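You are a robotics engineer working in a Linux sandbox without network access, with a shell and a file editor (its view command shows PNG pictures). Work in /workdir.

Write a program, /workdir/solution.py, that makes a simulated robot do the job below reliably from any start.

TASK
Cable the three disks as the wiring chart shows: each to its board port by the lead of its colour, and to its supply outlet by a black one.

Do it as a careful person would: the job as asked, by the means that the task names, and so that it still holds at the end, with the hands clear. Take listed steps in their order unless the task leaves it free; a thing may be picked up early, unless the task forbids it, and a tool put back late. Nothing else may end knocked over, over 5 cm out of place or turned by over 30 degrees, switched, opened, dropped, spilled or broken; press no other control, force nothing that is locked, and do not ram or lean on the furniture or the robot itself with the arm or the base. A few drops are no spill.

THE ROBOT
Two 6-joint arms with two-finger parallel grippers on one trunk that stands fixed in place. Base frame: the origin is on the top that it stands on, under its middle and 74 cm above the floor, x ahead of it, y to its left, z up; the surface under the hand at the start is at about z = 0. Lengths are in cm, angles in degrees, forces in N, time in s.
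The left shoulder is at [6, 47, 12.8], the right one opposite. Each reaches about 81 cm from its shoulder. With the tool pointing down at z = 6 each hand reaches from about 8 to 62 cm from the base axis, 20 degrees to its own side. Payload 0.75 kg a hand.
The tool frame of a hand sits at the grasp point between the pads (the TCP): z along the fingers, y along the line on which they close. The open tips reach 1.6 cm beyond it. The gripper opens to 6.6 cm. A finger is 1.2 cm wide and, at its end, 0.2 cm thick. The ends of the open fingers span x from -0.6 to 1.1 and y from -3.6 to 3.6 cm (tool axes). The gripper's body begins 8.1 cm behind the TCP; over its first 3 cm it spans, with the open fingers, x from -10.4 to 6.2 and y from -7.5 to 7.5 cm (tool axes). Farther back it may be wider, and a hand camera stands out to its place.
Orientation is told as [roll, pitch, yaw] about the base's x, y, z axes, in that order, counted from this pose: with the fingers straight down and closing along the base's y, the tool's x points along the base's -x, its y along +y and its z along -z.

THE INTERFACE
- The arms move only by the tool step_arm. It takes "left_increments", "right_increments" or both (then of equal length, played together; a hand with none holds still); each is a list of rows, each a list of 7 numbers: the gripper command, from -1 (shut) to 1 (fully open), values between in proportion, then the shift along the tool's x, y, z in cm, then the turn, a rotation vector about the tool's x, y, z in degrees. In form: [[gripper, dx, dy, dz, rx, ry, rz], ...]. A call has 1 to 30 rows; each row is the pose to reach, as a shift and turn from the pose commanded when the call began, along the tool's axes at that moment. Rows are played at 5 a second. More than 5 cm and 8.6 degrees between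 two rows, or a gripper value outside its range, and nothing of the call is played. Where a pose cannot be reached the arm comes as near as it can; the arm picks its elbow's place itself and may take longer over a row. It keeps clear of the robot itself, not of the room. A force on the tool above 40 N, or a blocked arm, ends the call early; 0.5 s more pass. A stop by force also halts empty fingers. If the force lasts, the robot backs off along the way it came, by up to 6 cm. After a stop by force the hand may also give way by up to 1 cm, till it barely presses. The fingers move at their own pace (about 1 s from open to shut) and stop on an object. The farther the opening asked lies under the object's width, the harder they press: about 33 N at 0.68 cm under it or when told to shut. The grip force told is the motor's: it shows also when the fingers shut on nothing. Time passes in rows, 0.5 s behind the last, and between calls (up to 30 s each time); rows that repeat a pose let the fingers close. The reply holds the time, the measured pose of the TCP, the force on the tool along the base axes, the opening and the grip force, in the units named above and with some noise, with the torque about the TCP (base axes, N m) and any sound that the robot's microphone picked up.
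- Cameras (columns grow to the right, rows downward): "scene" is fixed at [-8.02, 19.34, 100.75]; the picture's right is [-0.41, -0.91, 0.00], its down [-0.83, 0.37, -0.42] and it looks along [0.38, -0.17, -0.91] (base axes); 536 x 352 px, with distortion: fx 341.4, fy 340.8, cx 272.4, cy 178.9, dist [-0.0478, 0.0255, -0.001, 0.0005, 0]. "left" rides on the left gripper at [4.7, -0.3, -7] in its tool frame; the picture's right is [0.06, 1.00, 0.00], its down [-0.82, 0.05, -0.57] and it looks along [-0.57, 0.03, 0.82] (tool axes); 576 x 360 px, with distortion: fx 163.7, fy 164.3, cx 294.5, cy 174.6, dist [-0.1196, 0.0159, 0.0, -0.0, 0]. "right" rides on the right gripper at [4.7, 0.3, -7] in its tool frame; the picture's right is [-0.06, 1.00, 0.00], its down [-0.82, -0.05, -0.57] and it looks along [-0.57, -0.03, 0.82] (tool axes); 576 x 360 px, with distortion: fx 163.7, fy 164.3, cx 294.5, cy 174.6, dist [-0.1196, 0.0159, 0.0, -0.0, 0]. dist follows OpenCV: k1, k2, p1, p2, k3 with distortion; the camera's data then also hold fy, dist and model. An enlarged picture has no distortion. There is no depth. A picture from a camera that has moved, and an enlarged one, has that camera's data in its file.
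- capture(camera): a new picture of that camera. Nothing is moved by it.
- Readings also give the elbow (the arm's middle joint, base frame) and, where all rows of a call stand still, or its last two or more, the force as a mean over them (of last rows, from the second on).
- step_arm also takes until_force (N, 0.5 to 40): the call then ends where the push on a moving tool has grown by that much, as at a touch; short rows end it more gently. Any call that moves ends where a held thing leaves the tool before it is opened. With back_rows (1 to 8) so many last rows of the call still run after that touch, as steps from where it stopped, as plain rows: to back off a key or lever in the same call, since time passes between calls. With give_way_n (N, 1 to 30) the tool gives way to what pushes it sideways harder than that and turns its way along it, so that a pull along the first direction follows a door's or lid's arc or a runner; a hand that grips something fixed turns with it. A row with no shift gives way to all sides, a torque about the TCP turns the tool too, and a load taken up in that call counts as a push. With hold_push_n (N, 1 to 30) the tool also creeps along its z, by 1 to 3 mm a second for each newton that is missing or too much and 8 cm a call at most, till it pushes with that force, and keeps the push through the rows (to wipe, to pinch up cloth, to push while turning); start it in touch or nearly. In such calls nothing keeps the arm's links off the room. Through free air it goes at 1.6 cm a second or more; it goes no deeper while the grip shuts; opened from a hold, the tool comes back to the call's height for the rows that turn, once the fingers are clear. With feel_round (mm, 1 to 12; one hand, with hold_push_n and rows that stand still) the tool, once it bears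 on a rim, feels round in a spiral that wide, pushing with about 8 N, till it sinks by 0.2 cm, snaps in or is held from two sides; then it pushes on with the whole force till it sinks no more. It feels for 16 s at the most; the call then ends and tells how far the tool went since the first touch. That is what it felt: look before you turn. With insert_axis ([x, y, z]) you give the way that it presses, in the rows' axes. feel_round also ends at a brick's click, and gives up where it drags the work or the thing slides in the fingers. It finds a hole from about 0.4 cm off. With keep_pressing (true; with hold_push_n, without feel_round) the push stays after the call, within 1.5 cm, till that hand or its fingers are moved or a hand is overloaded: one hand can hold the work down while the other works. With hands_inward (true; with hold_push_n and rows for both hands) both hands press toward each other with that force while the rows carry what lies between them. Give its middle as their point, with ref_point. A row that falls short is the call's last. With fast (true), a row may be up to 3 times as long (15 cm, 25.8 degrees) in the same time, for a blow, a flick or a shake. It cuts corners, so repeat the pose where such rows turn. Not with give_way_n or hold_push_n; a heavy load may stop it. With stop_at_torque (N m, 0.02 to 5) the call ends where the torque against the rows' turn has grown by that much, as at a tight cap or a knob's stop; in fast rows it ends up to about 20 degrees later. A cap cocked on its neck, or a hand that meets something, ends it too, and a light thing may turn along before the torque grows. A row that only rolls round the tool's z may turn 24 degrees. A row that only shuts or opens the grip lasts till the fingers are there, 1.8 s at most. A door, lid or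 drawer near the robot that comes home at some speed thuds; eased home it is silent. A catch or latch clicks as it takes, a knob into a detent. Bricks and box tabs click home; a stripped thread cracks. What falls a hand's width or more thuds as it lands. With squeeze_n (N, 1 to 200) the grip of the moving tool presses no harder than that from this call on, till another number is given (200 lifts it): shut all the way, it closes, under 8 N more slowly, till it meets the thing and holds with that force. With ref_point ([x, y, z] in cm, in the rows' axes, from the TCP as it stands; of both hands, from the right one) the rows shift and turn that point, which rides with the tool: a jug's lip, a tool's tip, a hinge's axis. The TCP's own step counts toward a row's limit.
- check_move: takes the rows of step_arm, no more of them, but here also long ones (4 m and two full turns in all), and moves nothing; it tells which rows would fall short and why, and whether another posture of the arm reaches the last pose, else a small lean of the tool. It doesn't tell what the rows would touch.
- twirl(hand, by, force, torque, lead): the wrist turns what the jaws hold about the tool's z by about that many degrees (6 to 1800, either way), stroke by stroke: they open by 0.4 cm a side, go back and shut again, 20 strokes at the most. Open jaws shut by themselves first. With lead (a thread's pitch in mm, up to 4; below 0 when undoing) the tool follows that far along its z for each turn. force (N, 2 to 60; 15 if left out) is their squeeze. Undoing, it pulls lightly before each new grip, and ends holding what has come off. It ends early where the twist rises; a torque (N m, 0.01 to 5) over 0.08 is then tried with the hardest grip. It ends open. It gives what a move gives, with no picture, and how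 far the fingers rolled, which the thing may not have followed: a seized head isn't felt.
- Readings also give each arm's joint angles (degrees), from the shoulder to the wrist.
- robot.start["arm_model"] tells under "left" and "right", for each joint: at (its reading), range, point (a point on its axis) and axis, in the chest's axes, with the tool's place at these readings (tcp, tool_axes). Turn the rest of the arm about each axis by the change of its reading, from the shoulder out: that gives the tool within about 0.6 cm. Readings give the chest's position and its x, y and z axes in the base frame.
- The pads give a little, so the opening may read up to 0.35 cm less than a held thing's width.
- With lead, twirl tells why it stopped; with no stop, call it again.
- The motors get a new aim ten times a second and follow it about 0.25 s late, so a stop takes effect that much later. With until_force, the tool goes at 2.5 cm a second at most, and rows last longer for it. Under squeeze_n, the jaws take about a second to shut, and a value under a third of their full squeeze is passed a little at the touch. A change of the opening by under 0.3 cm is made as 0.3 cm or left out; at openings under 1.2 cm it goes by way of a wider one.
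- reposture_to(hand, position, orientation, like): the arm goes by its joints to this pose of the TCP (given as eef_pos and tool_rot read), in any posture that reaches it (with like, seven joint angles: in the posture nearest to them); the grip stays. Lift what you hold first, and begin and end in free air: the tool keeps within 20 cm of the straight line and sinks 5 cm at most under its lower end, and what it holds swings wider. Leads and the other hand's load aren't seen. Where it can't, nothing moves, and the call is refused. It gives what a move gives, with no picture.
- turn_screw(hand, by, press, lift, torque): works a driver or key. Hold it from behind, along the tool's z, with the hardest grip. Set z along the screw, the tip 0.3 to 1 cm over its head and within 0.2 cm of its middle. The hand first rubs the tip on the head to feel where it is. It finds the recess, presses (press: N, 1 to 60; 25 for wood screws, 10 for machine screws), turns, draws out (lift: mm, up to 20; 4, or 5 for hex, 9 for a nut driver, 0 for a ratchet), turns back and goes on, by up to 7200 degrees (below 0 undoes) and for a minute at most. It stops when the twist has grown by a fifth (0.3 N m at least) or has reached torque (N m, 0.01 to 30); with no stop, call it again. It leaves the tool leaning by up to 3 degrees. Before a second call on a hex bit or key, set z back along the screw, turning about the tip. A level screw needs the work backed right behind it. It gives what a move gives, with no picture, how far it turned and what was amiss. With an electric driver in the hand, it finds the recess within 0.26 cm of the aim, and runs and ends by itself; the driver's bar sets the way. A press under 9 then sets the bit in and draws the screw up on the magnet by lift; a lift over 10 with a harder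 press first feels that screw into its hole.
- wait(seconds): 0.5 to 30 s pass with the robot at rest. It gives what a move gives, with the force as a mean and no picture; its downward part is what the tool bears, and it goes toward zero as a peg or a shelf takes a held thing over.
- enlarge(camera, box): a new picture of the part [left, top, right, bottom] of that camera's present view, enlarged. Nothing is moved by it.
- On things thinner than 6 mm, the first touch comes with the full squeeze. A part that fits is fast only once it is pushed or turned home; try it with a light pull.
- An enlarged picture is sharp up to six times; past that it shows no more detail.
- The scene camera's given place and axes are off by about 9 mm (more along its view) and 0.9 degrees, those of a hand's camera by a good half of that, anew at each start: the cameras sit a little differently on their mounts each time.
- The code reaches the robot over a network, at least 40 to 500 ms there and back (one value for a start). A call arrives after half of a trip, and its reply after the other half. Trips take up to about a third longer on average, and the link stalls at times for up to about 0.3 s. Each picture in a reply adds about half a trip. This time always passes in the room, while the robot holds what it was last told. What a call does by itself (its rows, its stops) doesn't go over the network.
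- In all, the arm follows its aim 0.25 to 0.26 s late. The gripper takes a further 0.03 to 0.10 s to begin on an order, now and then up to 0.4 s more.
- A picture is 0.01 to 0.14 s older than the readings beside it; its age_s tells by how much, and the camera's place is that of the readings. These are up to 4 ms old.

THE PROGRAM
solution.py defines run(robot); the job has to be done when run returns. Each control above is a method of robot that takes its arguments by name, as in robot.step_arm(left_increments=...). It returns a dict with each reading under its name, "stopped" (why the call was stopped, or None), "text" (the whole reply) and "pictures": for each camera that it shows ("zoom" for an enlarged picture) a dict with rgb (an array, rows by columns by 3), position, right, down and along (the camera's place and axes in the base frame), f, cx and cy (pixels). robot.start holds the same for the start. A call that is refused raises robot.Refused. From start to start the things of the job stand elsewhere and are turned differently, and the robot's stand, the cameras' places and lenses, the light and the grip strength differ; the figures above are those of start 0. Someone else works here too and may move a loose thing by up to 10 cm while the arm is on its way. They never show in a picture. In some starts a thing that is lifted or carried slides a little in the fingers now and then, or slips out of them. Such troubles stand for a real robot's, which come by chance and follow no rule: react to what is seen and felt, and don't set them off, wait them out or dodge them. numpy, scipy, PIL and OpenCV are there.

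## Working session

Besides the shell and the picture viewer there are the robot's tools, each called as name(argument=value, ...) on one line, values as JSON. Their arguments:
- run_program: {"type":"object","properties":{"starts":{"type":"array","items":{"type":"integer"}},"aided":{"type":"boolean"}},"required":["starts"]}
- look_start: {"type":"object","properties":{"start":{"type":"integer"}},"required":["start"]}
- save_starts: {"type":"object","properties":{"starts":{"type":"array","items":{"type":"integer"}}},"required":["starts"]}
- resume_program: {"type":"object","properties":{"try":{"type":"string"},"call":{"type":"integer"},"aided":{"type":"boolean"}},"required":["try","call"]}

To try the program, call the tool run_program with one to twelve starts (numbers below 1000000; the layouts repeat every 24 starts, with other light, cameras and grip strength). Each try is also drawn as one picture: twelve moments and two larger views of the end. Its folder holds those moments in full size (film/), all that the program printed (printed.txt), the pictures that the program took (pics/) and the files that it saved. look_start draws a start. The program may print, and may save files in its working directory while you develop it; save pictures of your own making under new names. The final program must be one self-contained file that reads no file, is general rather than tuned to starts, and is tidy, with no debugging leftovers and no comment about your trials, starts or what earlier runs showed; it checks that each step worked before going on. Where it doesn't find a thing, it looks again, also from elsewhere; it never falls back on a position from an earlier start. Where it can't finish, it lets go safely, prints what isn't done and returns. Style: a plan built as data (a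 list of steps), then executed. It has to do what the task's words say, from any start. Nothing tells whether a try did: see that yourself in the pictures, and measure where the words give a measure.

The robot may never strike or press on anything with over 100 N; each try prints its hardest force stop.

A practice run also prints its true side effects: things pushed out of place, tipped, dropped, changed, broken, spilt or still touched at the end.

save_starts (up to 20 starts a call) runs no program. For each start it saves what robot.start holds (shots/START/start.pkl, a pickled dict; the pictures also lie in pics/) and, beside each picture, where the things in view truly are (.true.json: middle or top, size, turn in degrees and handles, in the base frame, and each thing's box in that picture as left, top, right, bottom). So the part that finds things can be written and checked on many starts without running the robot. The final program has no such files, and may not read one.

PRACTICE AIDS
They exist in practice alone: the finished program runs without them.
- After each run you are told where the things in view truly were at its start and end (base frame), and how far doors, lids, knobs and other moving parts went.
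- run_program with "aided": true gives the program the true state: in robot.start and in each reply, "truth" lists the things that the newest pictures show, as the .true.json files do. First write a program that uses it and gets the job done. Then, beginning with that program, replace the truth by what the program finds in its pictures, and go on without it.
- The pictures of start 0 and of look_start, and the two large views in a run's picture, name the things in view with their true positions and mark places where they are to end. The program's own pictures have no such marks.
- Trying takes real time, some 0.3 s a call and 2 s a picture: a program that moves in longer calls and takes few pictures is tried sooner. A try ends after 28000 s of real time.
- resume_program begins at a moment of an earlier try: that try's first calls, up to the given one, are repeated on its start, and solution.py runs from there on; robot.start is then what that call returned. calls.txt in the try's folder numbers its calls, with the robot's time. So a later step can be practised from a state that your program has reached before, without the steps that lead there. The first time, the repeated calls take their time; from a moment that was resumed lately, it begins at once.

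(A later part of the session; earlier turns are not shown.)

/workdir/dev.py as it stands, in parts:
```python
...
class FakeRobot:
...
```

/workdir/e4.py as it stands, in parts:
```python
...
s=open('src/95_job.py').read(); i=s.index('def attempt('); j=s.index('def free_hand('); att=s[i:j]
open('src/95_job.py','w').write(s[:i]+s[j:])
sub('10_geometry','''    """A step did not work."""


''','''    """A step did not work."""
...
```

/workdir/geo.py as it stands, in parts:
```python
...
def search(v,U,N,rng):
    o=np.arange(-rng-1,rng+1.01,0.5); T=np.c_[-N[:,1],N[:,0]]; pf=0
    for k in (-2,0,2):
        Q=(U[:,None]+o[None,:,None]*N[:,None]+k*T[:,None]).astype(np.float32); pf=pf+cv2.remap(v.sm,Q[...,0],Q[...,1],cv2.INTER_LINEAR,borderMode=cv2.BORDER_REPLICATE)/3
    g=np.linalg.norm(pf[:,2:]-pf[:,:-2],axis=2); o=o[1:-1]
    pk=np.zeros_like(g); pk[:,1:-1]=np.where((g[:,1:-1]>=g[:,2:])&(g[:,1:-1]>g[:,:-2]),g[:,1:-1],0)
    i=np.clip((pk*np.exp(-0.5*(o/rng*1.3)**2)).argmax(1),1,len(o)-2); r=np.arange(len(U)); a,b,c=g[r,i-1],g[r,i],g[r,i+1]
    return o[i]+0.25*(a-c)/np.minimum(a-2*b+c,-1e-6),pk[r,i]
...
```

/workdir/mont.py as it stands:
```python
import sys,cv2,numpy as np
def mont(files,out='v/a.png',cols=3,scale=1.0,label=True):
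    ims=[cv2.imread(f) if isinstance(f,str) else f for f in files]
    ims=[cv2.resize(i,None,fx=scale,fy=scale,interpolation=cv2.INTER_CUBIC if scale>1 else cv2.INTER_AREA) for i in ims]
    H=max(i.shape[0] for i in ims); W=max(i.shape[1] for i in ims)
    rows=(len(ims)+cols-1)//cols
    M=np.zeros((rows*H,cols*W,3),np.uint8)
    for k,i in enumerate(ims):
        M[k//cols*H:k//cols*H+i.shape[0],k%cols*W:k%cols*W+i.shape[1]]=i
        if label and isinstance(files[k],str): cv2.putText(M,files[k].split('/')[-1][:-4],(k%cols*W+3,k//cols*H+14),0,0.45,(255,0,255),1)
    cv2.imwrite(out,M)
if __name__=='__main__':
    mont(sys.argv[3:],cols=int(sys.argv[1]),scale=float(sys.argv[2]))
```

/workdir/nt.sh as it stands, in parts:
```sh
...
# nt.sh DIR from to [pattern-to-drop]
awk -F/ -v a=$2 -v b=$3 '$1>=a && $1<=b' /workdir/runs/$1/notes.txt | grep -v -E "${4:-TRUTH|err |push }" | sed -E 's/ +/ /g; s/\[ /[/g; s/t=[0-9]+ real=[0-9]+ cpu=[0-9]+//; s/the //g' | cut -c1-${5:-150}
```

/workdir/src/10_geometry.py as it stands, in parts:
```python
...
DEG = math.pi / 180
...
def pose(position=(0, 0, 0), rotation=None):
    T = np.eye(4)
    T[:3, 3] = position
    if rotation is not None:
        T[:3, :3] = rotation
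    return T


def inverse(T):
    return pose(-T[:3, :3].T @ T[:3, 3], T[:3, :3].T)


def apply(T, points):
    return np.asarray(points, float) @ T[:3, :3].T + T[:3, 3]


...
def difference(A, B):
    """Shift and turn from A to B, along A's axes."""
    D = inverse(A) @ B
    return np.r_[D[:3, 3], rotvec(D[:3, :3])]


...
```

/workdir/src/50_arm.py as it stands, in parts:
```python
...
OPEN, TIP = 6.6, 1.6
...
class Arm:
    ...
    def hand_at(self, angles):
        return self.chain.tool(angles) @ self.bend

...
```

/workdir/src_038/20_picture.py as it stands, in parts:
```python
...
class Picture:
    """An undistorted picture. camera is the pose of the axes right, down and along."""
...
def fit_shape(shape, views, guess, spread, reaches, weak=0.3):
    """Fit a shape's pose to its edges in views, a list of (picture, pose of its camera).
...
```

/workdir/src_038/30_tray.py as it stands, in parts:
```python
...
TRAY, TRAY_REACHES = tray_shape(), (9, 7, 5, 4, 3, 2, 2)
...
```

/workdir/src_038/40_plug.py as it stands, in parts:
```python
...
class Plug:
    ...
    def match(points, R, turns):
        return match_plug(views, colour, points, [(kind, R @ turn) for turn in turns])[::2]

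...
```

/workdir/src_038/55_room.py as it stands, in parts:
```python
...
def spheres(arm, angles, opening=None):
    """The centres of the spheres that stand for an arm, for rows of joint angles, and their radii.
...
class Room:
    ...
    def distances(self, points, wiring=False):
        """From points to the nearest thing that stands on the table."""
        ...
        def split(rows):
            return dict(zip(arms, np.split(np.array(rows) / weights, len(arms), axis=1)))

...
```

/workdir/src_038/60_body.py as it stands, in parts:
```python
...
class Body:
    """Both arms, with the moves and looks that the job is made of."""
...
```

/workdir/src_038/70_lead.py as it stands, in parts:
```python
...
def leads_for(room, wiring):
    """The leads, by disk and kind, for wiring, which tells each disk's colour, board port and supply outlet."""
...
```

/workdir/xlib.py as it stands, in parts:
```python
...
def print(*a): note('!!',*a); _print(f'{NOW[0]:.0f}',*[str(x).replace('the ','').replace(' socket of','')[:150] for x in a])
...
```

View /workdir/v/b.png

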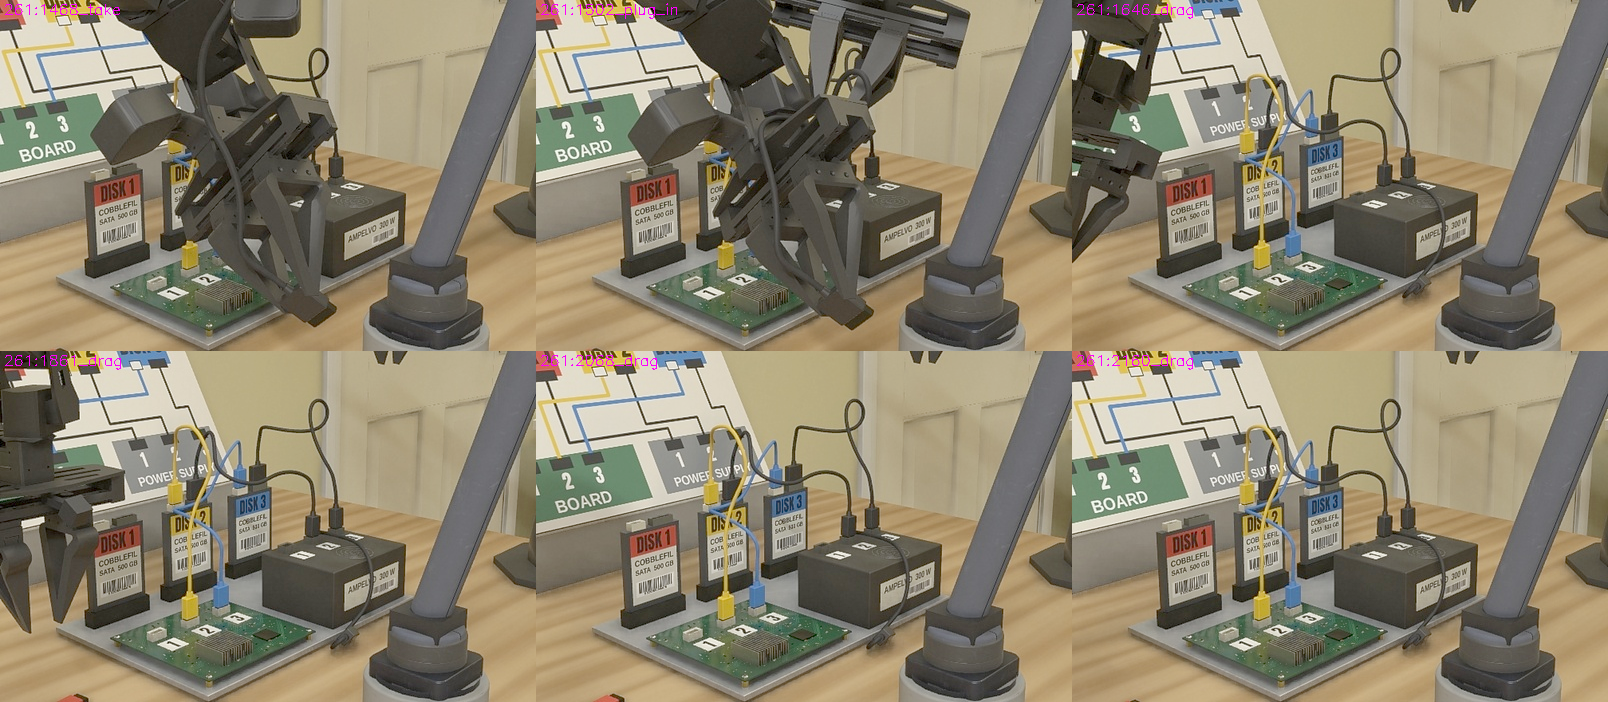

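```bash
cd /workdir && export OMP_NUM_THREADS=1 && cat > t53.py <<'E'
from dev import *
def pic(e):
    e['data']['rgb']=cv2.imdecode(e['data']['png'],1); p=Picture(e['data'],e['camera']); p.covered=np.unpackbits(e['covered'])[:p.covered.size].reshape(p.covered.shape); return p
SOCK=[e.socket for l in leads_for(None,{1:('red',1,1),2:('yellow',2,2),3:('blue',3,3)}).values() for e in l.ends]
for d in sorted(glob.glob(f'runs/{sys.argv[1]}_start*')):
    o=pickle.load(open(d+'/log.pkl','rb')); tray=o['layout'][0]; out=[]; tt=0;n=0
    for i,e in enumerate(o['log']):
        if 'tray' in e and 'socket' not in e:
            p=pic(e); s=min(SOCK,key=lambda s:np.linalg.norm((tray@s)[:3,3]+(0,0,4)-apply(e['hand'],(0,0,TIP))))
            t=time.time(); spread=np.array([0.3]*3+[0.6*DEG]*3)
            f0=fit_shape(TRAY,[(p,p.camera)],tray,spread,TRAY_REACHES)
            fits=[fit_shape(TRAY,[(p,p.camera)],tray@pose((-k,y,-k)) if 0 else tray@pose((k*0.7,y,k*0.7)),spread,TRAY_REACHES) for y in (0,-0.25,0.25) for k in (0,-0.22,0.22)]
            tt+=time.time()-t;n+=1
            b=max(fits,key=lambda f:f[1]); dd=difference(f0[0]@s,b[0]@s)[:3]
            if np.abs(dd).max()>0.04 or b[1]<0.58: out.append(f"   {i+1} z{s[2,3]:.0f} {f0[1]:.2f}->{b[1]:.2f} {dd} final {difference(tray@s,b[0]@s)[:3]} n={sum(f[1]>b[1]-0.04 for f in fits)}")
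    print(d,round(tt/n,2)); print('\n'.join(out))
E
python3 t53.py 040 > s1.txt & python3 t53.py 037 > s2.txt; wait; grep -v '^$' s1.txt; grep -v '^$' s2.txt; cat src/40_plug.py
```

```text
runs/040_start240 0.29
   125 z11 0.51->0.78 [-0.44  0.1   0.14] final [-0.08  0.29 -0.14] n=3
   127 z11 0.56->0.79 [-0.43  0.08  0.1 ] final [-0.09  0.3  -0.16] n=3
   129 z11 0.51->0.78 [-0.44  0.09  0.16] final [-0.08  0.3  -0.15] n=3
   131 z11 0.58->0.81 [-0.43  0.08  0.1 ] final [-0.09  0.29 -0.14] n=3
   133 z11 0.57->0.82 [-0.44  0.08  0.1 ] final [-0.11  0.29 -0.15] n=3
runs/040_start241 0.32
runs/040_start242 0.3
runs/040_start243 0.32
   55 z2 0.59->0.62 [0.1  0.01 0.02] final [ 0.04  0.1  -0.14] n=8
   168 z2 0.62->0.63 [0.15 0.01 0.  ] final [ 0.08 -0.09 -0.08] n=9
runs/040_start245 0.31
   143 z2 0.58->0.61 [0.16 0.01 0.  ] final [ 0.06  0.03 -0.18] n=9
runs/040_start249 0.31
   48 z2 0.55->0.59 [0.11 0.01 0.02] final [ 0.08  0.04 -0.19] n=9
   66 z11 0.43->0.89 [ 0.01 -0.45 -0.01] final [ 0.15 -0.52 -0.22] n=2
   68 z11 0.45->0.91 [ 0.01 -0.46 -0.01] final [ 0.13 -0.5  -0.23] n=3
   70 z11 0.45->0.92 [ 0.01 -0.46 -0.01] final [ 0.12 -0.52 -0.25] n=2
   77 z7 0.36->0.72 [ 0.1  -0.83 -0.11] final [-0.01 -0.55 -0.33] n=4
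   92 z7 0.39->0.70 [ 0.11 -0.82 -0.12] final [-0.05 -0.53 -0.34] n=2
   106 z7 0.41->0.70 [ 0.02 -0.47 -0.14] final [-0.1  -0.53 -0.42] n=3
   108 z7 0.35->0.67 [ 0.17 -0.47 -0.21] final [-0.1  -0.52 -0.33] n=2
   123 z2 0.39->0.65 [-0.68  0.01  0.05] final [-0.29 -0.02 -0.31] n=3
runs/040_start250 0.31
runs/040_start255 0.31
   88 z11 0.69->0.90 [ 0.    0.   -0.46] final [-0.28  0.19 -0.17] n=2
runs/040_start256 0.31
   184 z2 0.64->0.66 [0.1  0.   0.01] final [ 0.09  0.05 -0.14] n=9
runs/040_start257 0.32
runs/040_start261 0.31
runs/040_start263 0.31
   35 z11 0.67->0.88 [-0.    0.   -0.45] final [-0.08 -0.03 -0.27] n=3
   51 z2 0.56->0.56 [-0.  0.  0.] final [-0.06  0.04 -0.19] n=9
   128 z2 0.64->0.65 [0.12 0.01 0.01] final [ 0.09  0.08 -0.12] n=9
runs/037_start124 0.32
runs/037_start126 0.32
   133 z2 0.58->0.64 [ 0.1  -0.    0.02] final [ 0.03  0.14 -0.09] n=2
runs/037_start127 0.31
runs/037_start128 0.32
   51 z2 0.56->0.60 [0.12 0.01 0.01] final [-0.03 -0.07 -0.21] n=2
   111 z11 0.63->0.89 [ 0.01 -0.   -0.45] final [-0.15 -0.09 -0.21] n=2
   126 z2 0.62->0.63 [0.13 0.01 0.  ] final [ 0.01  0.05 -0.18] n=9
runs/037_start131 0.32
   53 z2 0.57->0.60 [0.1  0.01 0.03] final [ 0.01  0.01 -0.2 ] n=9
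   136 z2 0.57->0.61 [0.15 0.   0.01] final [ 0.03  0.06 -0.2 ] n=8
runs/037_start133 0.32
   35 z2 0.57->0.58 [ 0.  0. -0.] final [-0.05  0.16 -0.14] n=9
   48 z2 0.56->0.59 [0.1  0.01 0.02] final [ 0.06  0.1  -0.16] n=9
   64 z11 0.72->0.91 [ 0.01  0.   -0.46] final [-0.07 -0.15 -0.28] n=2
   125 z2 0.58->0.58 [0. 0. 0.] final [-0.12 -0.04 -0.18] n=6
runs/037_start135 0.31
   115 z11 0.47->0.88 [-0.02  0.47  0.02] final [ 0.04  0.38 -0.04] n=4
   117 z11 0.46->0.91 [-0.02  0.47  0.02] final [ 0.03  0.36 -0.02] n=4
   119 z11 0.46->0.90 [-0.02  0.46  0.02] final [ 0.03  0.34 -0.03] n=4
   121 z11 0.43->0.85 [-0.01  0.46  0.01] final [0.06 0.36 0.01] n=4
   123 z11 0.50->0.92 [-0.02  0.46  0.02] final [ 0.04  0.33 -0.01] n=3
   125 z11 0.52->0.91 [-0.02  0.46  0.02] final [ 0.04  0.36 -0.02] n=4
   127 z11 0.52->0.90 [-0.02  0.46  0.02] final [ 0.02  0.37 -0.02] n=4
   129 z11 0.53->0.92 [-0.02  0.47  0.02] final [ 0.01  0.37 -0.03] n=4
runs/037_start138 0.31
   128 z2 0.56->0.62 [0.12 0.   0.  ] final [-0.04 -0.12 -0.12] n=2
runs/037_start139 0.32
   124 z2 0.63->0.65 [0.1 0.  0. ] final [ 0.04 -0.02 -0.21] n=8
runs/037_start140 0.33
   52 z11 0.66->0.92 [ 0.01  0.   -0.46] final [-0.09  0.   -0.27] n=3
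   54 z2 0.56->0.58 [0.1  0.01 0.02] final [-0.03  0.1  -0.14] n=9
   71 z11 0.71->0.92 [ 0.01  0.   -0.46] final [-0.12  0.   -0.27] n=3
   129 z2 0.57->0.57 [-0. -0.  0.] final [-0.16 -0.04 -0.1 ] n=6
runs/037_start142 0.33
   51 z2 0.53->0.57 [0.1  0.01 0.02] final [ 0.04  0.09 -0.16] n=2
   132 z2 0.58->0.58 [-0. -0.  0.] final [ 0.62  0.3  -0.09] n=5
runs/037_start143 0.32
   205 z11 0.04->0.04 [ 0.05  0.23 -0.03] final [ 0.02  0.27 -0.08] n=9
# ---------------------------------------------------------------- plugs

NOSE, LENGTH, RADIUS, BEVEL = 0.745, 3.0, 0.08, 0.075
# Colours as the logarithms of red over green and of green over blue.
HUES = {"table": (0.23, 0.40), "black": (0.02, 0.05), "red": (0.85, 0.17),
        "yellow": (0.19, 1.05), "blue": (-0.55, -0.44), "green": (-0.4, 0.34)}


def corners_of(box):
    return np.array(list(itertools.product(box[:2], box[2:4], box[4:])), float)


class Plug:
    """A kind of plug. Its frame lies at the tip of the nose, z pointing on, y along the width."""

    def __init__(self, name, thickness, width, nose_thickness, nose_width, nose=NOSE):
        self.name, self.thickness, self.width, self.nose_width = name, thickness, width, nose_width
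        x, y, nx, ny = thickness / 2, width / 2, nose_thickness / 2, nose_width / 2
        self.body = corners_of((RADIUS - x, x - RADIUS, RADIUS - y, y - RADIUS, RADIUS - LENGTH, -nose - RADIUS))
        self.nose = np.vstack([corners_of((-nx, nx, -ny, ny, -nose, -BEVEL)),
                               corners_of((BEVEL - nx, nx - BEVEL, BEVEL - ny, ny - BEVEL, -BEVEL, 0))])
        self.tail = corners_of((-0.25, 0.25, -0.25, 0.25, -LENGTH - 1, -LENGTH))
        self.boxes = [(-x, x, -y, y, -LENGTH, -nose), (BEVEL - nx, nx - BEVEL, BEVEL - ny, ny - BEVEL, -nose - 0.1, 0),
                      (-0.35, 0.35, -0.4, 0.4, -LENGTH - 1.5, 0.1 - LENGTH)]
        self.outlines = [(self.body, RADIUS), (self.nose, 0.0)]

    def sunk(self):
        """This kind with its nose out of sight in a socket."""
        kind = copy.copy(self)
        kind.outlines, kind.boxes = self.outlines[:1], self.boxes[::2]
        return kind

    def marks(self, picture, place, spacing=5):
        """As Shape.marks, for the outlines of the body and the nose."""
        shape, eye = Shape(), inverse(place)[:3, 3]
        shape.boxes = self.boxes
        for corners, radius in self.outlines:
            hull = cv2.convexHull(picture.pixels(apply(place, corners)).astype(np.float32), returnPoints=False)
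            for a, b in outline(list(corners[hull[:, 0]])):
                normal = unit(np.cross(a - eye, b - eye))
                normal *= radius * np.sign(normal @ (a - corners.mean(0)))
                if radius or max(a[2], b[2]) > -0.1:
                    shape.add([(a + normal, b + normal)])
        return shape.marks(picture, place, spacing)

    def drawn(self, R, step, half):
        """Body with tail, nose, and a ring round both, seen along z with the plug turned by R."""
        layers = []
        for parts in ((self.body + np.sign(self.body - self.body.mean(0)) * RADIUS * 0.7, self.tail), (self.nose,)):
            layer = np.zeros((2 * half + 1,) * 2, np.uint8)
            for corners in parts:
                pixels = ((corners + (0, 0, LENGTH / 2)) @ R.T)[:, :2] / step + half
                cv2.fillConvexPoly(layer, cv2.convexHull((pixels * 16).round().astype(np.int32)), 1, shift=4)
            layers.append(layer)
        both = layers[0] | layers[1]
        ring = cv2.dilate(both, disc(0.5 / step)) - cv2.dilate(both, disc(0.1 / step))
        return [np.float32(layer / max(layer.sum(), 1)) for layer in (layers[0], both - layers[0], ring)]


DATA = Plug("data", 0.8, 1.6, 0.53, 1.4)
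WIDE = Plug("wide", 0.8, 2.5, 0.53, 2.3)
THICK = Plug("thick", 1.08, 1.6, 0.81, 1.3, 0.785)
MIDDLE = pose((0, 0, -LENGTH / 2))


def disc(radius):
    return cv2.getStructuringElement(cv2.MORPH_ELLIPSE, (2 * round(radius) + 1,) * 2)


def kinds_of(colour):
    return (WIDE, THICK) if colour == "black" else (DATA,)


def colour_masks(picture):
    """For each colour of a lead, and for the table, which pixels have it."""
    light = np.log(picture.soft ** 2 + 4)
    hue = light[..., :2] - light[..., 1:]
    wood = np.linalg.norm(hue - HUES["table"], axis=2) < 0.16
    level = 110.0
    if wood.mean() > 0.05:
        hue -= np.clip(np.median(hue[wood], axis=0) - HUES["table"], -0.1, 0.1)
        level = np.median(picture.rgb[wood])
    label = np.argmin([np.linalg.norm(hue - value, axis=2) for value in HUES.values()], axis=0)
    masks = {name: label == k for k, name in enumerate(HUES)}
    dark = picture.rgb.max(2) < 0.4 * level
    masks["black"] = (masks["black"] & (picture.rgb.min(2) < 1.15 * level)) | (masks["table"] & dark)
    return {name: mask.astype(np.float32) for name, mask in masks.items()}


def match_plug(views, colour, points, choices):
    """The best of choices, pairs of a kind and a rotation, for a plug with its middle at one of points.

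    views are pairs of a picture and its masks. Returns a score of up to 1, the kind and the pose."""
    step, half, centre = 0.08, 36, points.mean(0)
    scores = np.zeros((len(choices), len(points)), np.float32)
    for picture, masks in views:
        eye = picture.camera[:3, 3]
        plane = pose(centre, axes(centre - eye, picture.camera[:3, 1]))
        local = (points - eye) @ plane[:3, :3]
        cells = (local[:, :2] / local[:, 2:] * np.linalg.norm(centre - eye) / step).round().astype(int)
        reach = np.abs(cells).max()
        (own, shown), (dark, _) = (picture.flat(masks[name], plane, (2 * (half + reach) + 1,) * 2, step)
                                   for name in (colour, "black"))
        own, dark = (np.where(shown, layer, 0.3).astype(np.float32) for layer in (own, dark))
        for row, (kind, R) in zip(scores, choices):
            body, nose, ring = kind.drawn(plane[:3, :3].T @ R, step, half)
            score = (cv2.matchTemplate(own, 0.7 * body - ring, cv2.TM_CCORR)
                     + cv2.matchTemplate(dark, 0.3 * nose, cv2.TM_CCORR))
            row += score[cells[:, 1] + reach, cells[:, 0] + reach] / len(views)
    choice, point = np.unravel_index(scores.argmax(), scores.shape)
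    kind, R = choices[choice]
    return float(scores.max()), kind, pose(points[point], R) @ inverse(MIDDLE)


def grid(centre, reaches, step):
    return np.stack(np.meshgrid(*(np.arange(-reach, reach + 1e-6, step) for reach in reaches)), -1).reshape(-1, 3) + centre


def middle_of(place):
    return apply(place, MIDDLE[:3, 3])


def fit_plug(kind, pictures, guess, spread, error=0.25):
    """Fit a plug that is within about error of guess to its outline in pictures."""
    last = pictures[-1]
    reach = np.clip(error * last.f / np.linalg.norm(guess[:3, 3] - last.camera[:3, 3]), 3, 24)
    reaches = np.geomspace(reach, max(2.0, reach / 6), 6).round().astype(int)
    return fit_shape(kind, [(picture, picture.camera) for picture in pictures], guess, np.array(spread), reaches)


def refit_plug(picture, colour, kind, guess, spread, error):
    """Fit a plug that may have shifted by error, seeking it by its colour and by its outline."""
    points = apply(guess, grid(MIDDLE[:3, 3], (0, error, error), 0.1))
    starts = [guess, match_plug([(picture, colour_masks(picture))], colour, points, [(kind, guess[:3, :3])])[2]]
    starts += [guess @ MIDDLE @ pose(rotation=rot_y(k * spread[4])) @ inverse(MIDDLE) for k in (-3, 3)]
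    local = inverse(picture.camera) @ guess
    for depth in np.array([-1.5, 0, 1.5]) * spread[0]:
        place = shifted(local, unit(middle_of(local)) * depth)
        scale = middle_of(place)[2] / picture.f
        slide, _ = best_slide(kind, picture, place, round(error / scale))
        starts.append(picture.camera @ shifted(place, (*(slide * scale), 0)))
    fits = [fit_plug(kind, [picture], start, spread) for start in starts]
    best = max(fits, key=lambda fit: fit[1] - 0.04 * abs(difference(guess, fit[0])[4]) / max(spread[4], 3 * DEG))
    return fit_plug(kind, [picture], best[0], spread, 0.12)


def lying(azimuth):
    """The axes of a plug that lies flat with its nose toward azimuth."""
    return pointing(azimuth + math.pi, -90 * DEG)


Sighting = collections.namedtuple("Sighting", "score colour kind place crowding")
LYING_SPREAD = (0.15, 0.5, 0.5, 10 * DEG, 2 * DEG, 2 * DEG)


def crowding(picture, table, kind, place):
    """How much of the table beside a plug, where a finger goes, is taken by something else."""
    shares = []
    for side in (1, -1):
        points = grid((-0.1, side * (kind.width / 2 + 0.6), -2.6), (0, 0.4, 1.2), 0.1)
        points = points[~hidden_by(kind.boxes, apply(inverse(place), picture.camera[:3, 3]), points, -0.15)]
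        shares.append(1 - sample(table, picture.project(apply(place, points))[None]).mean() if len(points) else 0.0)
    return max(shares)


def plugs_on_table(picture, colour, centre, size, free):
    """Sightings of plugs in a window on the table. free tells which points may hold one."""
    step, masks, eye = 0.1, colour_masks(picture), picture.camera[:3, 3]
    plane, cells, found = pose((*centre[:2], 0.5)), (np.array(size) / step).astype(int), []
    flat, shown = picture.flat(masks[colour], plane, cells, step)
    depth = ndimage.distance_transform_edt(cv2.morphologyEx(
        ((flat > 0.5) & shown).astype(np.uint8), cv2.MORPH_CLOSE, disc(1))) * step
    depth = cv2.GaussianBlur(depth, (0, 0), 2.0)
    choices = [(kind, lying(azimuth * DEG)) for kind in kinds_of(colour) for azimuth in range(0, 360, 10)]
    for row, column in np.argwhere((depth > 0.4) & (depth < 1.6) & (depth >= cv2.dilate(depth, disc(14)))):
        point = apply(plane, (*((column, row) - (cells - 1) / 2) * step, 0))
        if not free(point):
            continue
        score, kind, place = match_plug([(picture, masks)], colour, grid(point, (0.9, 0.9, 0), 0.1), choices)
        if score > 0.5:
            ray = middle_of(place) - eye
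            place = shifted(place, ray * ((kind.thickness / 2 - eye[2]) / ray[2] - 1))
            place, share = fit_plug(kind, [picture], place, LYING_SPREAD)
            found.append(Sighting(score * share, colour, kind, place, crowding(picture, masks["table"], kind, place)))
    return found


def cables_on_table(picture, colour, centre, size, free):
    """Points of cables in a window on the table, each with the cable's azimuth there."""
    step = 0.1
    plane, cells = pose((*centre[:2], 0.25)), (np.array(size) / step).astype(int)
    flat, shown = picture.flat(colour_masks(picture)[colour], plane, cells, step)
    mask = ((flat > 0.5) & shown).astype(np.uint8)
    thick = cv2.dilate(cv2.erode(mask, disc(5)), disc(20))
    points = (np.argwhere(cv2.erode(mask, disc(1)) > thick)[:, ::-1] - (cells - 1) / 2) * step + centre[:2]
    found = []
    for point in points[np.unique((points / 2.5).round(), axis=0, return_index=True)[1]]:
        near = points[np.linalg.norm(points - point, axis=1) < 1.5]
        middle = np.r_[near.mean(0), 0.25]
        _, extents, directions = np.linalg.svd((near - middle[:2]) / math.sqrt(len(near)), full_matrices=False)
        if extents[0] > 0.7 and extents[-1] < 0.2 and free(middle):
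            found.append((middle, math.atan2(directions[0, 1], directions[0, 0])))
    return found


HANGING_SPREAD = (0.5, 0.5, 0.5, 8 * DEG, 8 * DEG, 12 * DEG)
# How a plug may be turned at the end of a bent and twisted cable.
BENDS = np.array([rot(heading(2 * math.pi * side / count) * tilt * DEG) @ rot_z(twist * DEG)
                  for tilt, count in ((0, 1), (22, 6), (44, 11), (66, 15), (88, 16))
                  for side in range(count) for twist in range(-60, 91, 30)])


def blob(views, colour, points):
    """Of points, the one at which all views show a patch of a plug's size in this colour."""
    values = []
    for picture, masks in views:
        scale = picture.f / np.linalg.norm(points.mean(0) - picture.camera[:3, 3])
        inner, outer = (cv2.GaussianBlur(masks[colour], (0, 0), size * scale) for size in (0.45, 1.8))
        pixels = picture.project(points)
        u, v = np.clip(pixels, 0, picture.size - 1).astype(int).T
        values.append(np.where(picture.shows(pixels), (inner - outer)[v, u], 0))
    return points[(np.min(values, axis=0) + np.mean(values, axis=0)).argmax()]


def hanging_plug(pictures, colour, kind, guess, space):
    """The score and the pose of a plug that hangs at one of the points of space, from pictures from unlike sides."""
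    def match(points, R, turns):
        return match_plug(views, colour, points, [(kind, R @ turn) for turn in turns])[::2]

    def small_turns(*angles):
        return [rot(np.array(turn) * DEG) for turn in itertools.product(*angles)]

    def refined(place):
        score, place = match(grid(middle_of(place), [0.8] * 3, 0.16), place[:3, :3], small_turns((-10, 0, 10), (-10, 0, 10), [0]))
        fits = [fit_plug(kind, pictures, place @ MIDDLE @ pose(rotation=turn) @ inverse(MIDDLE), HANGING_SPREAD, 0.3)
                for turn in small_turns((-7, 7), (-8, 8), (-22, 0, 22))]
        place, share = fit_plug(kind, pictures, max(fits, key=lambda fit: fit[1])[0], HANGING_SPREAD, 0.15)
        return score * share, place

    views, R = [(picture, colour_masks(picture)) for picture in pictures], guess[:3, :3]
    found = [refined(match(space, R, small_turns((-18, 0, 18), (-18, 0, 18), [0]))[1])]
    if found[0][0] < 0.45:
        found += [refined(match(grid(centre, [0.9] * 3, 0.18), R, turns)[1])
                  for centre in (middle_of(found[0][1]), blob(views, colour, space)) for turns in np.split(BENDS, [42, 108])]
    return max(found, key=lambda fit: fit[0])
```

```bash
cd /workdir && cat > t54.py <<'E'
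import glob,re,numpy as np
ch={}
for f in ('s1.txt','s2.txt'):
    for l in open(f):
        if l.startswith('runs'): d=l.split()[0]
        elif ' z2 ' in l: ch[d,int(l.split()[0])]=float(re.search(r'\[ *(-?[0-9.]+)',l)[1])
rows=[]
for d in sorted(glob.glob('runs/040_*')+glob.glob('runs/037_*')):
    port=False
    for l in open(d+'/notes.txt'):
        if 'PLUG_IN' in l: port='board port' in l
        m=re.match(r'\d+/\d+/(\d+) socket ([0-9.]+) \[(.*?)\]',l)
        if m: i,share,off=int(m[1]),float(m[2]),np.array(m[3].split(),float); first=None
        m=re.search(r'push (\d+) \[(.*?)\]',l)
        if m: last=np.array(m[2].split(),float); first=last if first is None else first
        if 'heard: snap' in l and port: rows.append((ch.get((d,i),0),share,off[0],first[0],first[2],last[0],last[1]))
rows=np.array(rows); np.set_printoptions(precision=2,suppress=True)
for name,m in (('changed',rows[:,0]>0.05),('same',np.abs(rows[:,0])<0.05)): print(name,m.sum(),rows[m].mean(0),rows[m].std(0))
print(rows[rows[:,0]>0.05])
E
python3 t54.py; grep -c LET_GO runs/037_*/notes.txt runs/040_*/notes.txt runs/036_*/notes.txt | grep -v ':0'; echo; for d in runs/040_* runs/037_*; do awk '/ PICK /{p=1} / (TAKE|HAND_OVER|DRAG) /{p=0} p&&/at grasp/{s=$0; getline n; print FILENAME, s, "|", n}' $d/notes.txt; done | sed -E 's/ +/ /g; s/runs.0.._start//; s/.notes.txt//; s/\[ /[/g' | python3 -c "
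import sys,re,numpy as np
R=[]
for l in sys.stdin:
    v=re.findall(r'\[([-0-9. ]+)\]',l); f=np.array(v[1].split(),float); 
    tip=np.array(v[-1].split(),float) if 'hold' in l else np.full(3,np.nan)
    R.append((int(l.split()[0]),f[2],tip[0]))
R=np.array(R)
for s in np.unique(R[:,0]): print(int(s),' '.join(f'{f:.0f}/{t:.2f}' for _,f,t in R[R[:,0]==s]))
"
```

```text
changed 16 [ 0.12  0.62 -0.08 -0.05 -0.5  -0.04  0.01] [0.02 0.03 0.04 0.04 0.05 0.04 0.02]
same 53 [ 0.    0.66 -0.04 -0.02 -0.49 -0.02  0.  ] [0.   0.04 0.12 0.04 0.07 0.03 0.03]
[[ 0.1   0.62 -0.07 -0.03 -0.43 -0.03 -0.01]
 [ 0.12  0.6  -0.14 -0.07 -0.56 -0.06 -0.  ]
 [ 0.13  0.65 -0.12  0.03 -0.52  0.07 -0.01]
 [ 0.1   0.62 -0.09 -0.1  -0.46 -0.07  0.05]
 [ 0.15  0.61 -0.12 -0.06 -0.46 -0.05  0.02]
 [ 0.1   0.61 -0.04 -0.03 -0.38 -0.03  0.03]
 [ 0.12  0.61 -0.16 -0.03 -0.58 -0.04  0.01]
 [ 0.1   0.68 -0.06  0.01 -0.48  0.01  0.  ]
 [ 0.1   0.6  -0.13 -0.05 -0.48 -0.05  0.02]
 [ 0.1   0.58 -0.06 -0.1  -0.55 -0.08 -0.01]
 [ 0.1   0.63 -0.07 -0.04 -0.51 -0.03 -0.04]
 [ 0.15  0.64 -0.07 -0.02 -0.53  0.01  0.04]
 [ 0.16  0.6  -0.11 -0.09 -0.47 -0.11 -0.03]
 [ 0.11  0.6  -0.03 -0.09 -0.52 -0.06  0.02]
 [ 0.1   0.66 -0.01 -0.05 -0.53 -0.04  0.  ]
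 [ 0.12  0.67 -0.03 -0.04 -0.55 -0.05 -0.  ]]
runs/037_start143/notes.txt:1
runs/040_start243/notes.txt:1
runs/040_start245/notes.txt:1
runs/040_start256/notes.txt:2
runs/040_start261/notes.txt:1
runs/036_start16/notes.txt:2
runs/036_start21/notes.txt:1
runs/036_start3/notes.txt:1
runs/036_start5/notes.txt:1

124 8/0.01 5/0.02 4/-0.13 14/0.00 10/-0.08 7/0.06
126 4/0.02 4/0.04 9/-0.11 5/-0.09 3/-0.10 7/-0.12
127 5/0.03 6/0.01 16/-0.08 8/-0.07 11/-0.06 4/-0.17
128 5/0.05 6/0.01 5/-0.09 14/-0.13 5/-0.07 4/-0.11
131 4/-0.01 5/0.01 3/-0.14 14/nan 7/-0.23 6/-0.03 4/-0.12
133 5/0.03 7/0.02 14/-0.09 15/0.05 8/-0.11 12/-0.18
135 4/0.17 4/0.15 16/0.02 10/0.13 19/0.10 14/0.06
138 4/0.01 8/0.01 7/0.08 3/-0.01 3/-0.24 3/0.03
139 4/0.03 6/0.02 14/0.03 11/0.01 2/-0.27 14/0.03
140 4/0.12 5/0.11 4/-0.16 9/-0.07 4/-0.23 5/-0.06
142 8/0.00 5/0.04 11/-0.06 5/-0.07 8/-0.26 13/0.03
143 6/0.03 6/0.01 14/0.01 10/-0.02 17/-0.08 12/0.02 6/0.10 6/-0.62
240 4/-0.00 6/0.00 6/-0.14 3/-0.05 11/-0.17 3/-0.09 3/0.70 3/-1.40
241 4/0.06 4/-0.00 16/0.06 11/-0.11 8/-0.17 10/0.02
242 5/0.09 5/0.00 8/0.12 12/-0.09 8/-0.04 10/-0.03
243 4/0.07 6/0.03 16/0.02 8/-0.10 5/0.41 4/0.01 4/-0.12
245 5/0.00 4/-0.00 17/-0.27 19/nan 6/-0.27 12/0.07 7/0.03
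249 6/0.05 5/-0.01 4/-0.03 5/-0.13 5/-0.38 11/-0.19
250 6/0.00 3/0.05 17/nan 21/nan 12/-0.14 6/-0.37 4/0.00 4/0.00
255 5/0.08 5/0.12 4/-0.05 7/-0.07 6/-0.10 5/0.16
256 3/0.31 2/0.41 6/-0.21 6/0.04 5/-0.19 -3/-0.05
257 4/-0.01 5/-0.04 14/-0.12 6/-0.07 3/0.09 4/0.04
261 4/0.03 6/0.02 11/0.01 19/nan 5/-0.21 14/0.09 14/0.04
263 9/0.02 4/0.03 5/-0.03 6/0.03 15/-0.03 16/0.03
```

```bash
cd /workdir && export OMP_NUM_THREADS=1 && for n in 245 256; do grep -E " (PICK|TAKE|HAND_OVER|LET_GO|PLUG_IN|SCAN|hanging) " runs/040_start$n/notes.txt | sed -E 's/ +/ /g; s/t=[0-9]+ real=[0-9]+ cpu=[0-9]+//; s/the //g' | grep -B4 -A5 LET_GO | cut -c1-110; echo; done; cat > t55.py <<'E'
from dev import *
def setup(n):
    o=pickle.load(open(f'runs/040_start{n}/log.pkl','rb')); body=Body(FakeRobot(n)); body.room.tray=o['tray']; body.room.chart=o['chart']
    for a in body.arms:
        m=o['arms'][a.side]; a.offsets,a.bend,a.mount=m['offsets'],m['bend'],m['mount']
    return body
for n,what,l,r in ((261,'body',[77,10,109,41,92,154],[97,17,81,-32,1,-130]),(261,'body goal',[77,10,109,41,92,154],[97,11,91,-12,28,-166]),(261,'arm',[77,10,109,41,92,154],[86,14,85,-151,-39,122]),
    (261,'arm goal',[77,10,109,41,92,154],[86,15,85,-151,-39,138]),
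    (243,'arm',[89,19,76,-20,106,-81],[84,20,47,10,33,167]),(243,'arm goal',[88,20,75,-19,107,-99],[84,20,47,10,33,167]),(243,'body',[12,-22,105,0,88,12],[115,7,61,98,-47,65])):
    b=setup(n); room=b.room
    for off in (1,0):
        q={b.left:np.array(l)*DEG+b.left.offsets*off,b.right:np.array(r)*DEG+b.right.offsets*off}
        c,rad=spheres(b.right,q[b.right][None]); d=room.distances(c[0])-rad; c2,rad2=spheres(b.left,q[b.left][None])
        D=np.linalg.norm(c[0][:,None]-c2[0],axis=2)-rad[:,None]-rad2; i,j=np.unravel_index(D.argmin(),D.shape)
        loc=lambda a,c,i:apply(inverse(a.hand_at(q[a])),c[0][i]).round(1)
        print(n,what,off,'clear',round(d.min(),1),loc(b.right,c,d.argmin()),c[0][d.argmin()].round(1),'apart',round(D.min(),1),'R',loc(b.right,c,i),'L',loc(b.left,c2,j))
E
python3 t55.py
```

```text
1032/466/104 PICK right power socket of disk 1 104 
1076/486/107 HAND_OVER left power socket of disk 1 107 
1123/504/112 TAKE right supply outlet 1 112 
1146/511/114 hanging 0.5 [-2.76 -1.07 1.14] [-0.18 0.1 -0.98] -30.3
1158/522/118 LET_GO left power socket of disk 1 118 
1180/528/118 TAKE left power socket of disk 1 118 
1215/536/120 hanging 0.54 [2.47 1.41 0.83] [ 0.63 0.33 -0.7 ] 14.11
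1229/545/123 PLUG_IN left power socket of disk 1 123 
1287/569/125 PLUG_IN right supply outlet 1 125 
1335/590/128 SCAN  [('redd', 0.73, 0.0, -2.0, 10.0), ('redd', 0.72, 0.0, 2.0, 12.0)]

94/43/21 SCAN  [('yeld', 0.8, 0.01, 37.0, -5.0), ('yeld', 0.82, 0.0, 33.0, -4.0)]
94/43/21 PICK left data socket of disk 2 21 
140/65/25 TAKE right board port 2 25 
156/71/27 hanging 0.59 [ 1.09 -0.4 -1.35] [ 0.08 -0.02 -1. ] -3.1
167/80/30 LET_GO left data socket of disk 2 30 
199/87/30 HAND_OVER left board port 2 30 
234/103/35 TAKE right data socket of disk 2 35 
256/110/37 hanging 0.46 [0.74 0.62 6.41] [ 0.17 0.59 -0.79] 59.17
276/120/40 PLUG_IN right data socket of disk 2 40 
314/140/42 HAND_OVER right board port 2 42 
--
403/181/52 SCAN  [('blud', 0.73, 0.04, 57.0, -6.0), ('blud', 0.76, 0.03, 52.0, -6.0)]
403/181/52 PICK left data socket of disk 3 52 
448/205/57 TAKE right board port 3 57 
468/211/59 hanging 0.6 [ 1.15 -0.56 -1.87] [ 0.07 -0.02 -1. ] -6.33
479/220/62 LET_GO left data socket of disk 3 62 
522/229/62 HAND_OVER left board port 3 62 
568/247/67 TAKE right data socket of disk 3 67 
590/254/69 hanging 0.62 [0.65 0.68 1.32] [-0.59 -0.01 -0.81] -13.11
602/263/72 PLUG_IN right data socket of disk 3 72 
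640/283/74 HAND_OVER right board port 3 74 

261 body 1 clear -0.4 [-10.4  -1.1 -13.4] [-3.9  1.6 25.6] apart 2.4 R [-1.6  6.9 -7.9] L [  0.   1. -18.]
261 body 0 clear -0.7 [-10.4  -1.1 -13.4] [-4.1  1.6 25.4] apart 3.3 R [-1.6  6.9 -7.9] L [  0.   1. -18.]
261 body goal 1 clear -1.4 [-2.4 -6.9 -9.3] [-5.6  0.7 26.5] apart -0.4 R [ 0.9  3.7 -0.2] L [  0.   1. -13.]
261 body goal 0 clear -1.6 [-2.4 -6.9 -9.3] [-5.8  0.7 26.3] apart -0.2 R [ 0.9  3.7 -0.2] L [ -0.   1. -13.]
261 arm 1 clear 4.0 [-1.6  6.9 -7.9] [-0.3  1.5 27.5] apart -3.3 R [ 0.9 -3.7 -0.2] L [  0.   1. -13.]
261 arm 0 clear 3.6 [-1.6  6.9 -7.9] [-0.5  1.2 26.9] apart -2.9 R [ 0.9 -3.7 -0.2] L [ -0.   1. -13.]
261 arm goal 1 clear 3.6 [ 1.6  6.9 -7.9] [ 0.1  1.1 25.7] apart -3.6 R [-0.9 -3.7 -0.2] L [  0.   1. -13.]
261 arm goal 0 clear 3.3 [ 1.6  6.9 -7.9] [-0.1  0.7 25.2] apart -2.9 R [-1.4 -4.1 -2.2] L [ -0.   1. -13.]
243 arm 1 clear 11.8 [-40.2  -4.3 -53. ] [  6.4 -43.8  18. ] apart -0.0 R [-10.9  -1.1 -11. ] L [ -0.4  -0.  -20.1]
243 arm 0 clear 11.8 [-38.8  -6.3 -54.3] [  6.4 -43.8  18. ] apart -1.0 R [-10.4  -1.1 -13.4] L [ -0.4  -0.  -20.1]
243 arm goal 1 clear 11.8 [-40.2  -4.3 -53. ] [  6.4 -43.8  18. ] apart -0.5 R [-10.9  -1.1 -11. ] L [  0.  -1. -18.]
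243 arm goal 0 clear 11.8 [-38.8  -6.3 -54.3] [  6.4 -43.8  18. ] apart -1.4 R [-10.4  -1.1 -13.4] L [ -0.4  -0.  -20.1]
243 body 1 clear 2.5 [-2.4 -6.9 -9.3] [-11.7  -0.2  52.9] apart 38.0 R [-0.4 -3.4  1.4] L [ 23.1   4.8 -21.3]
243 body 0 clear 2.1 [-2.4 -6.9 -9.3] [-11.9  -0.3  52.3] apart 38.2 R [-0.4 -3.4  1.4] L [ 23.1   5.  -21. ]
```

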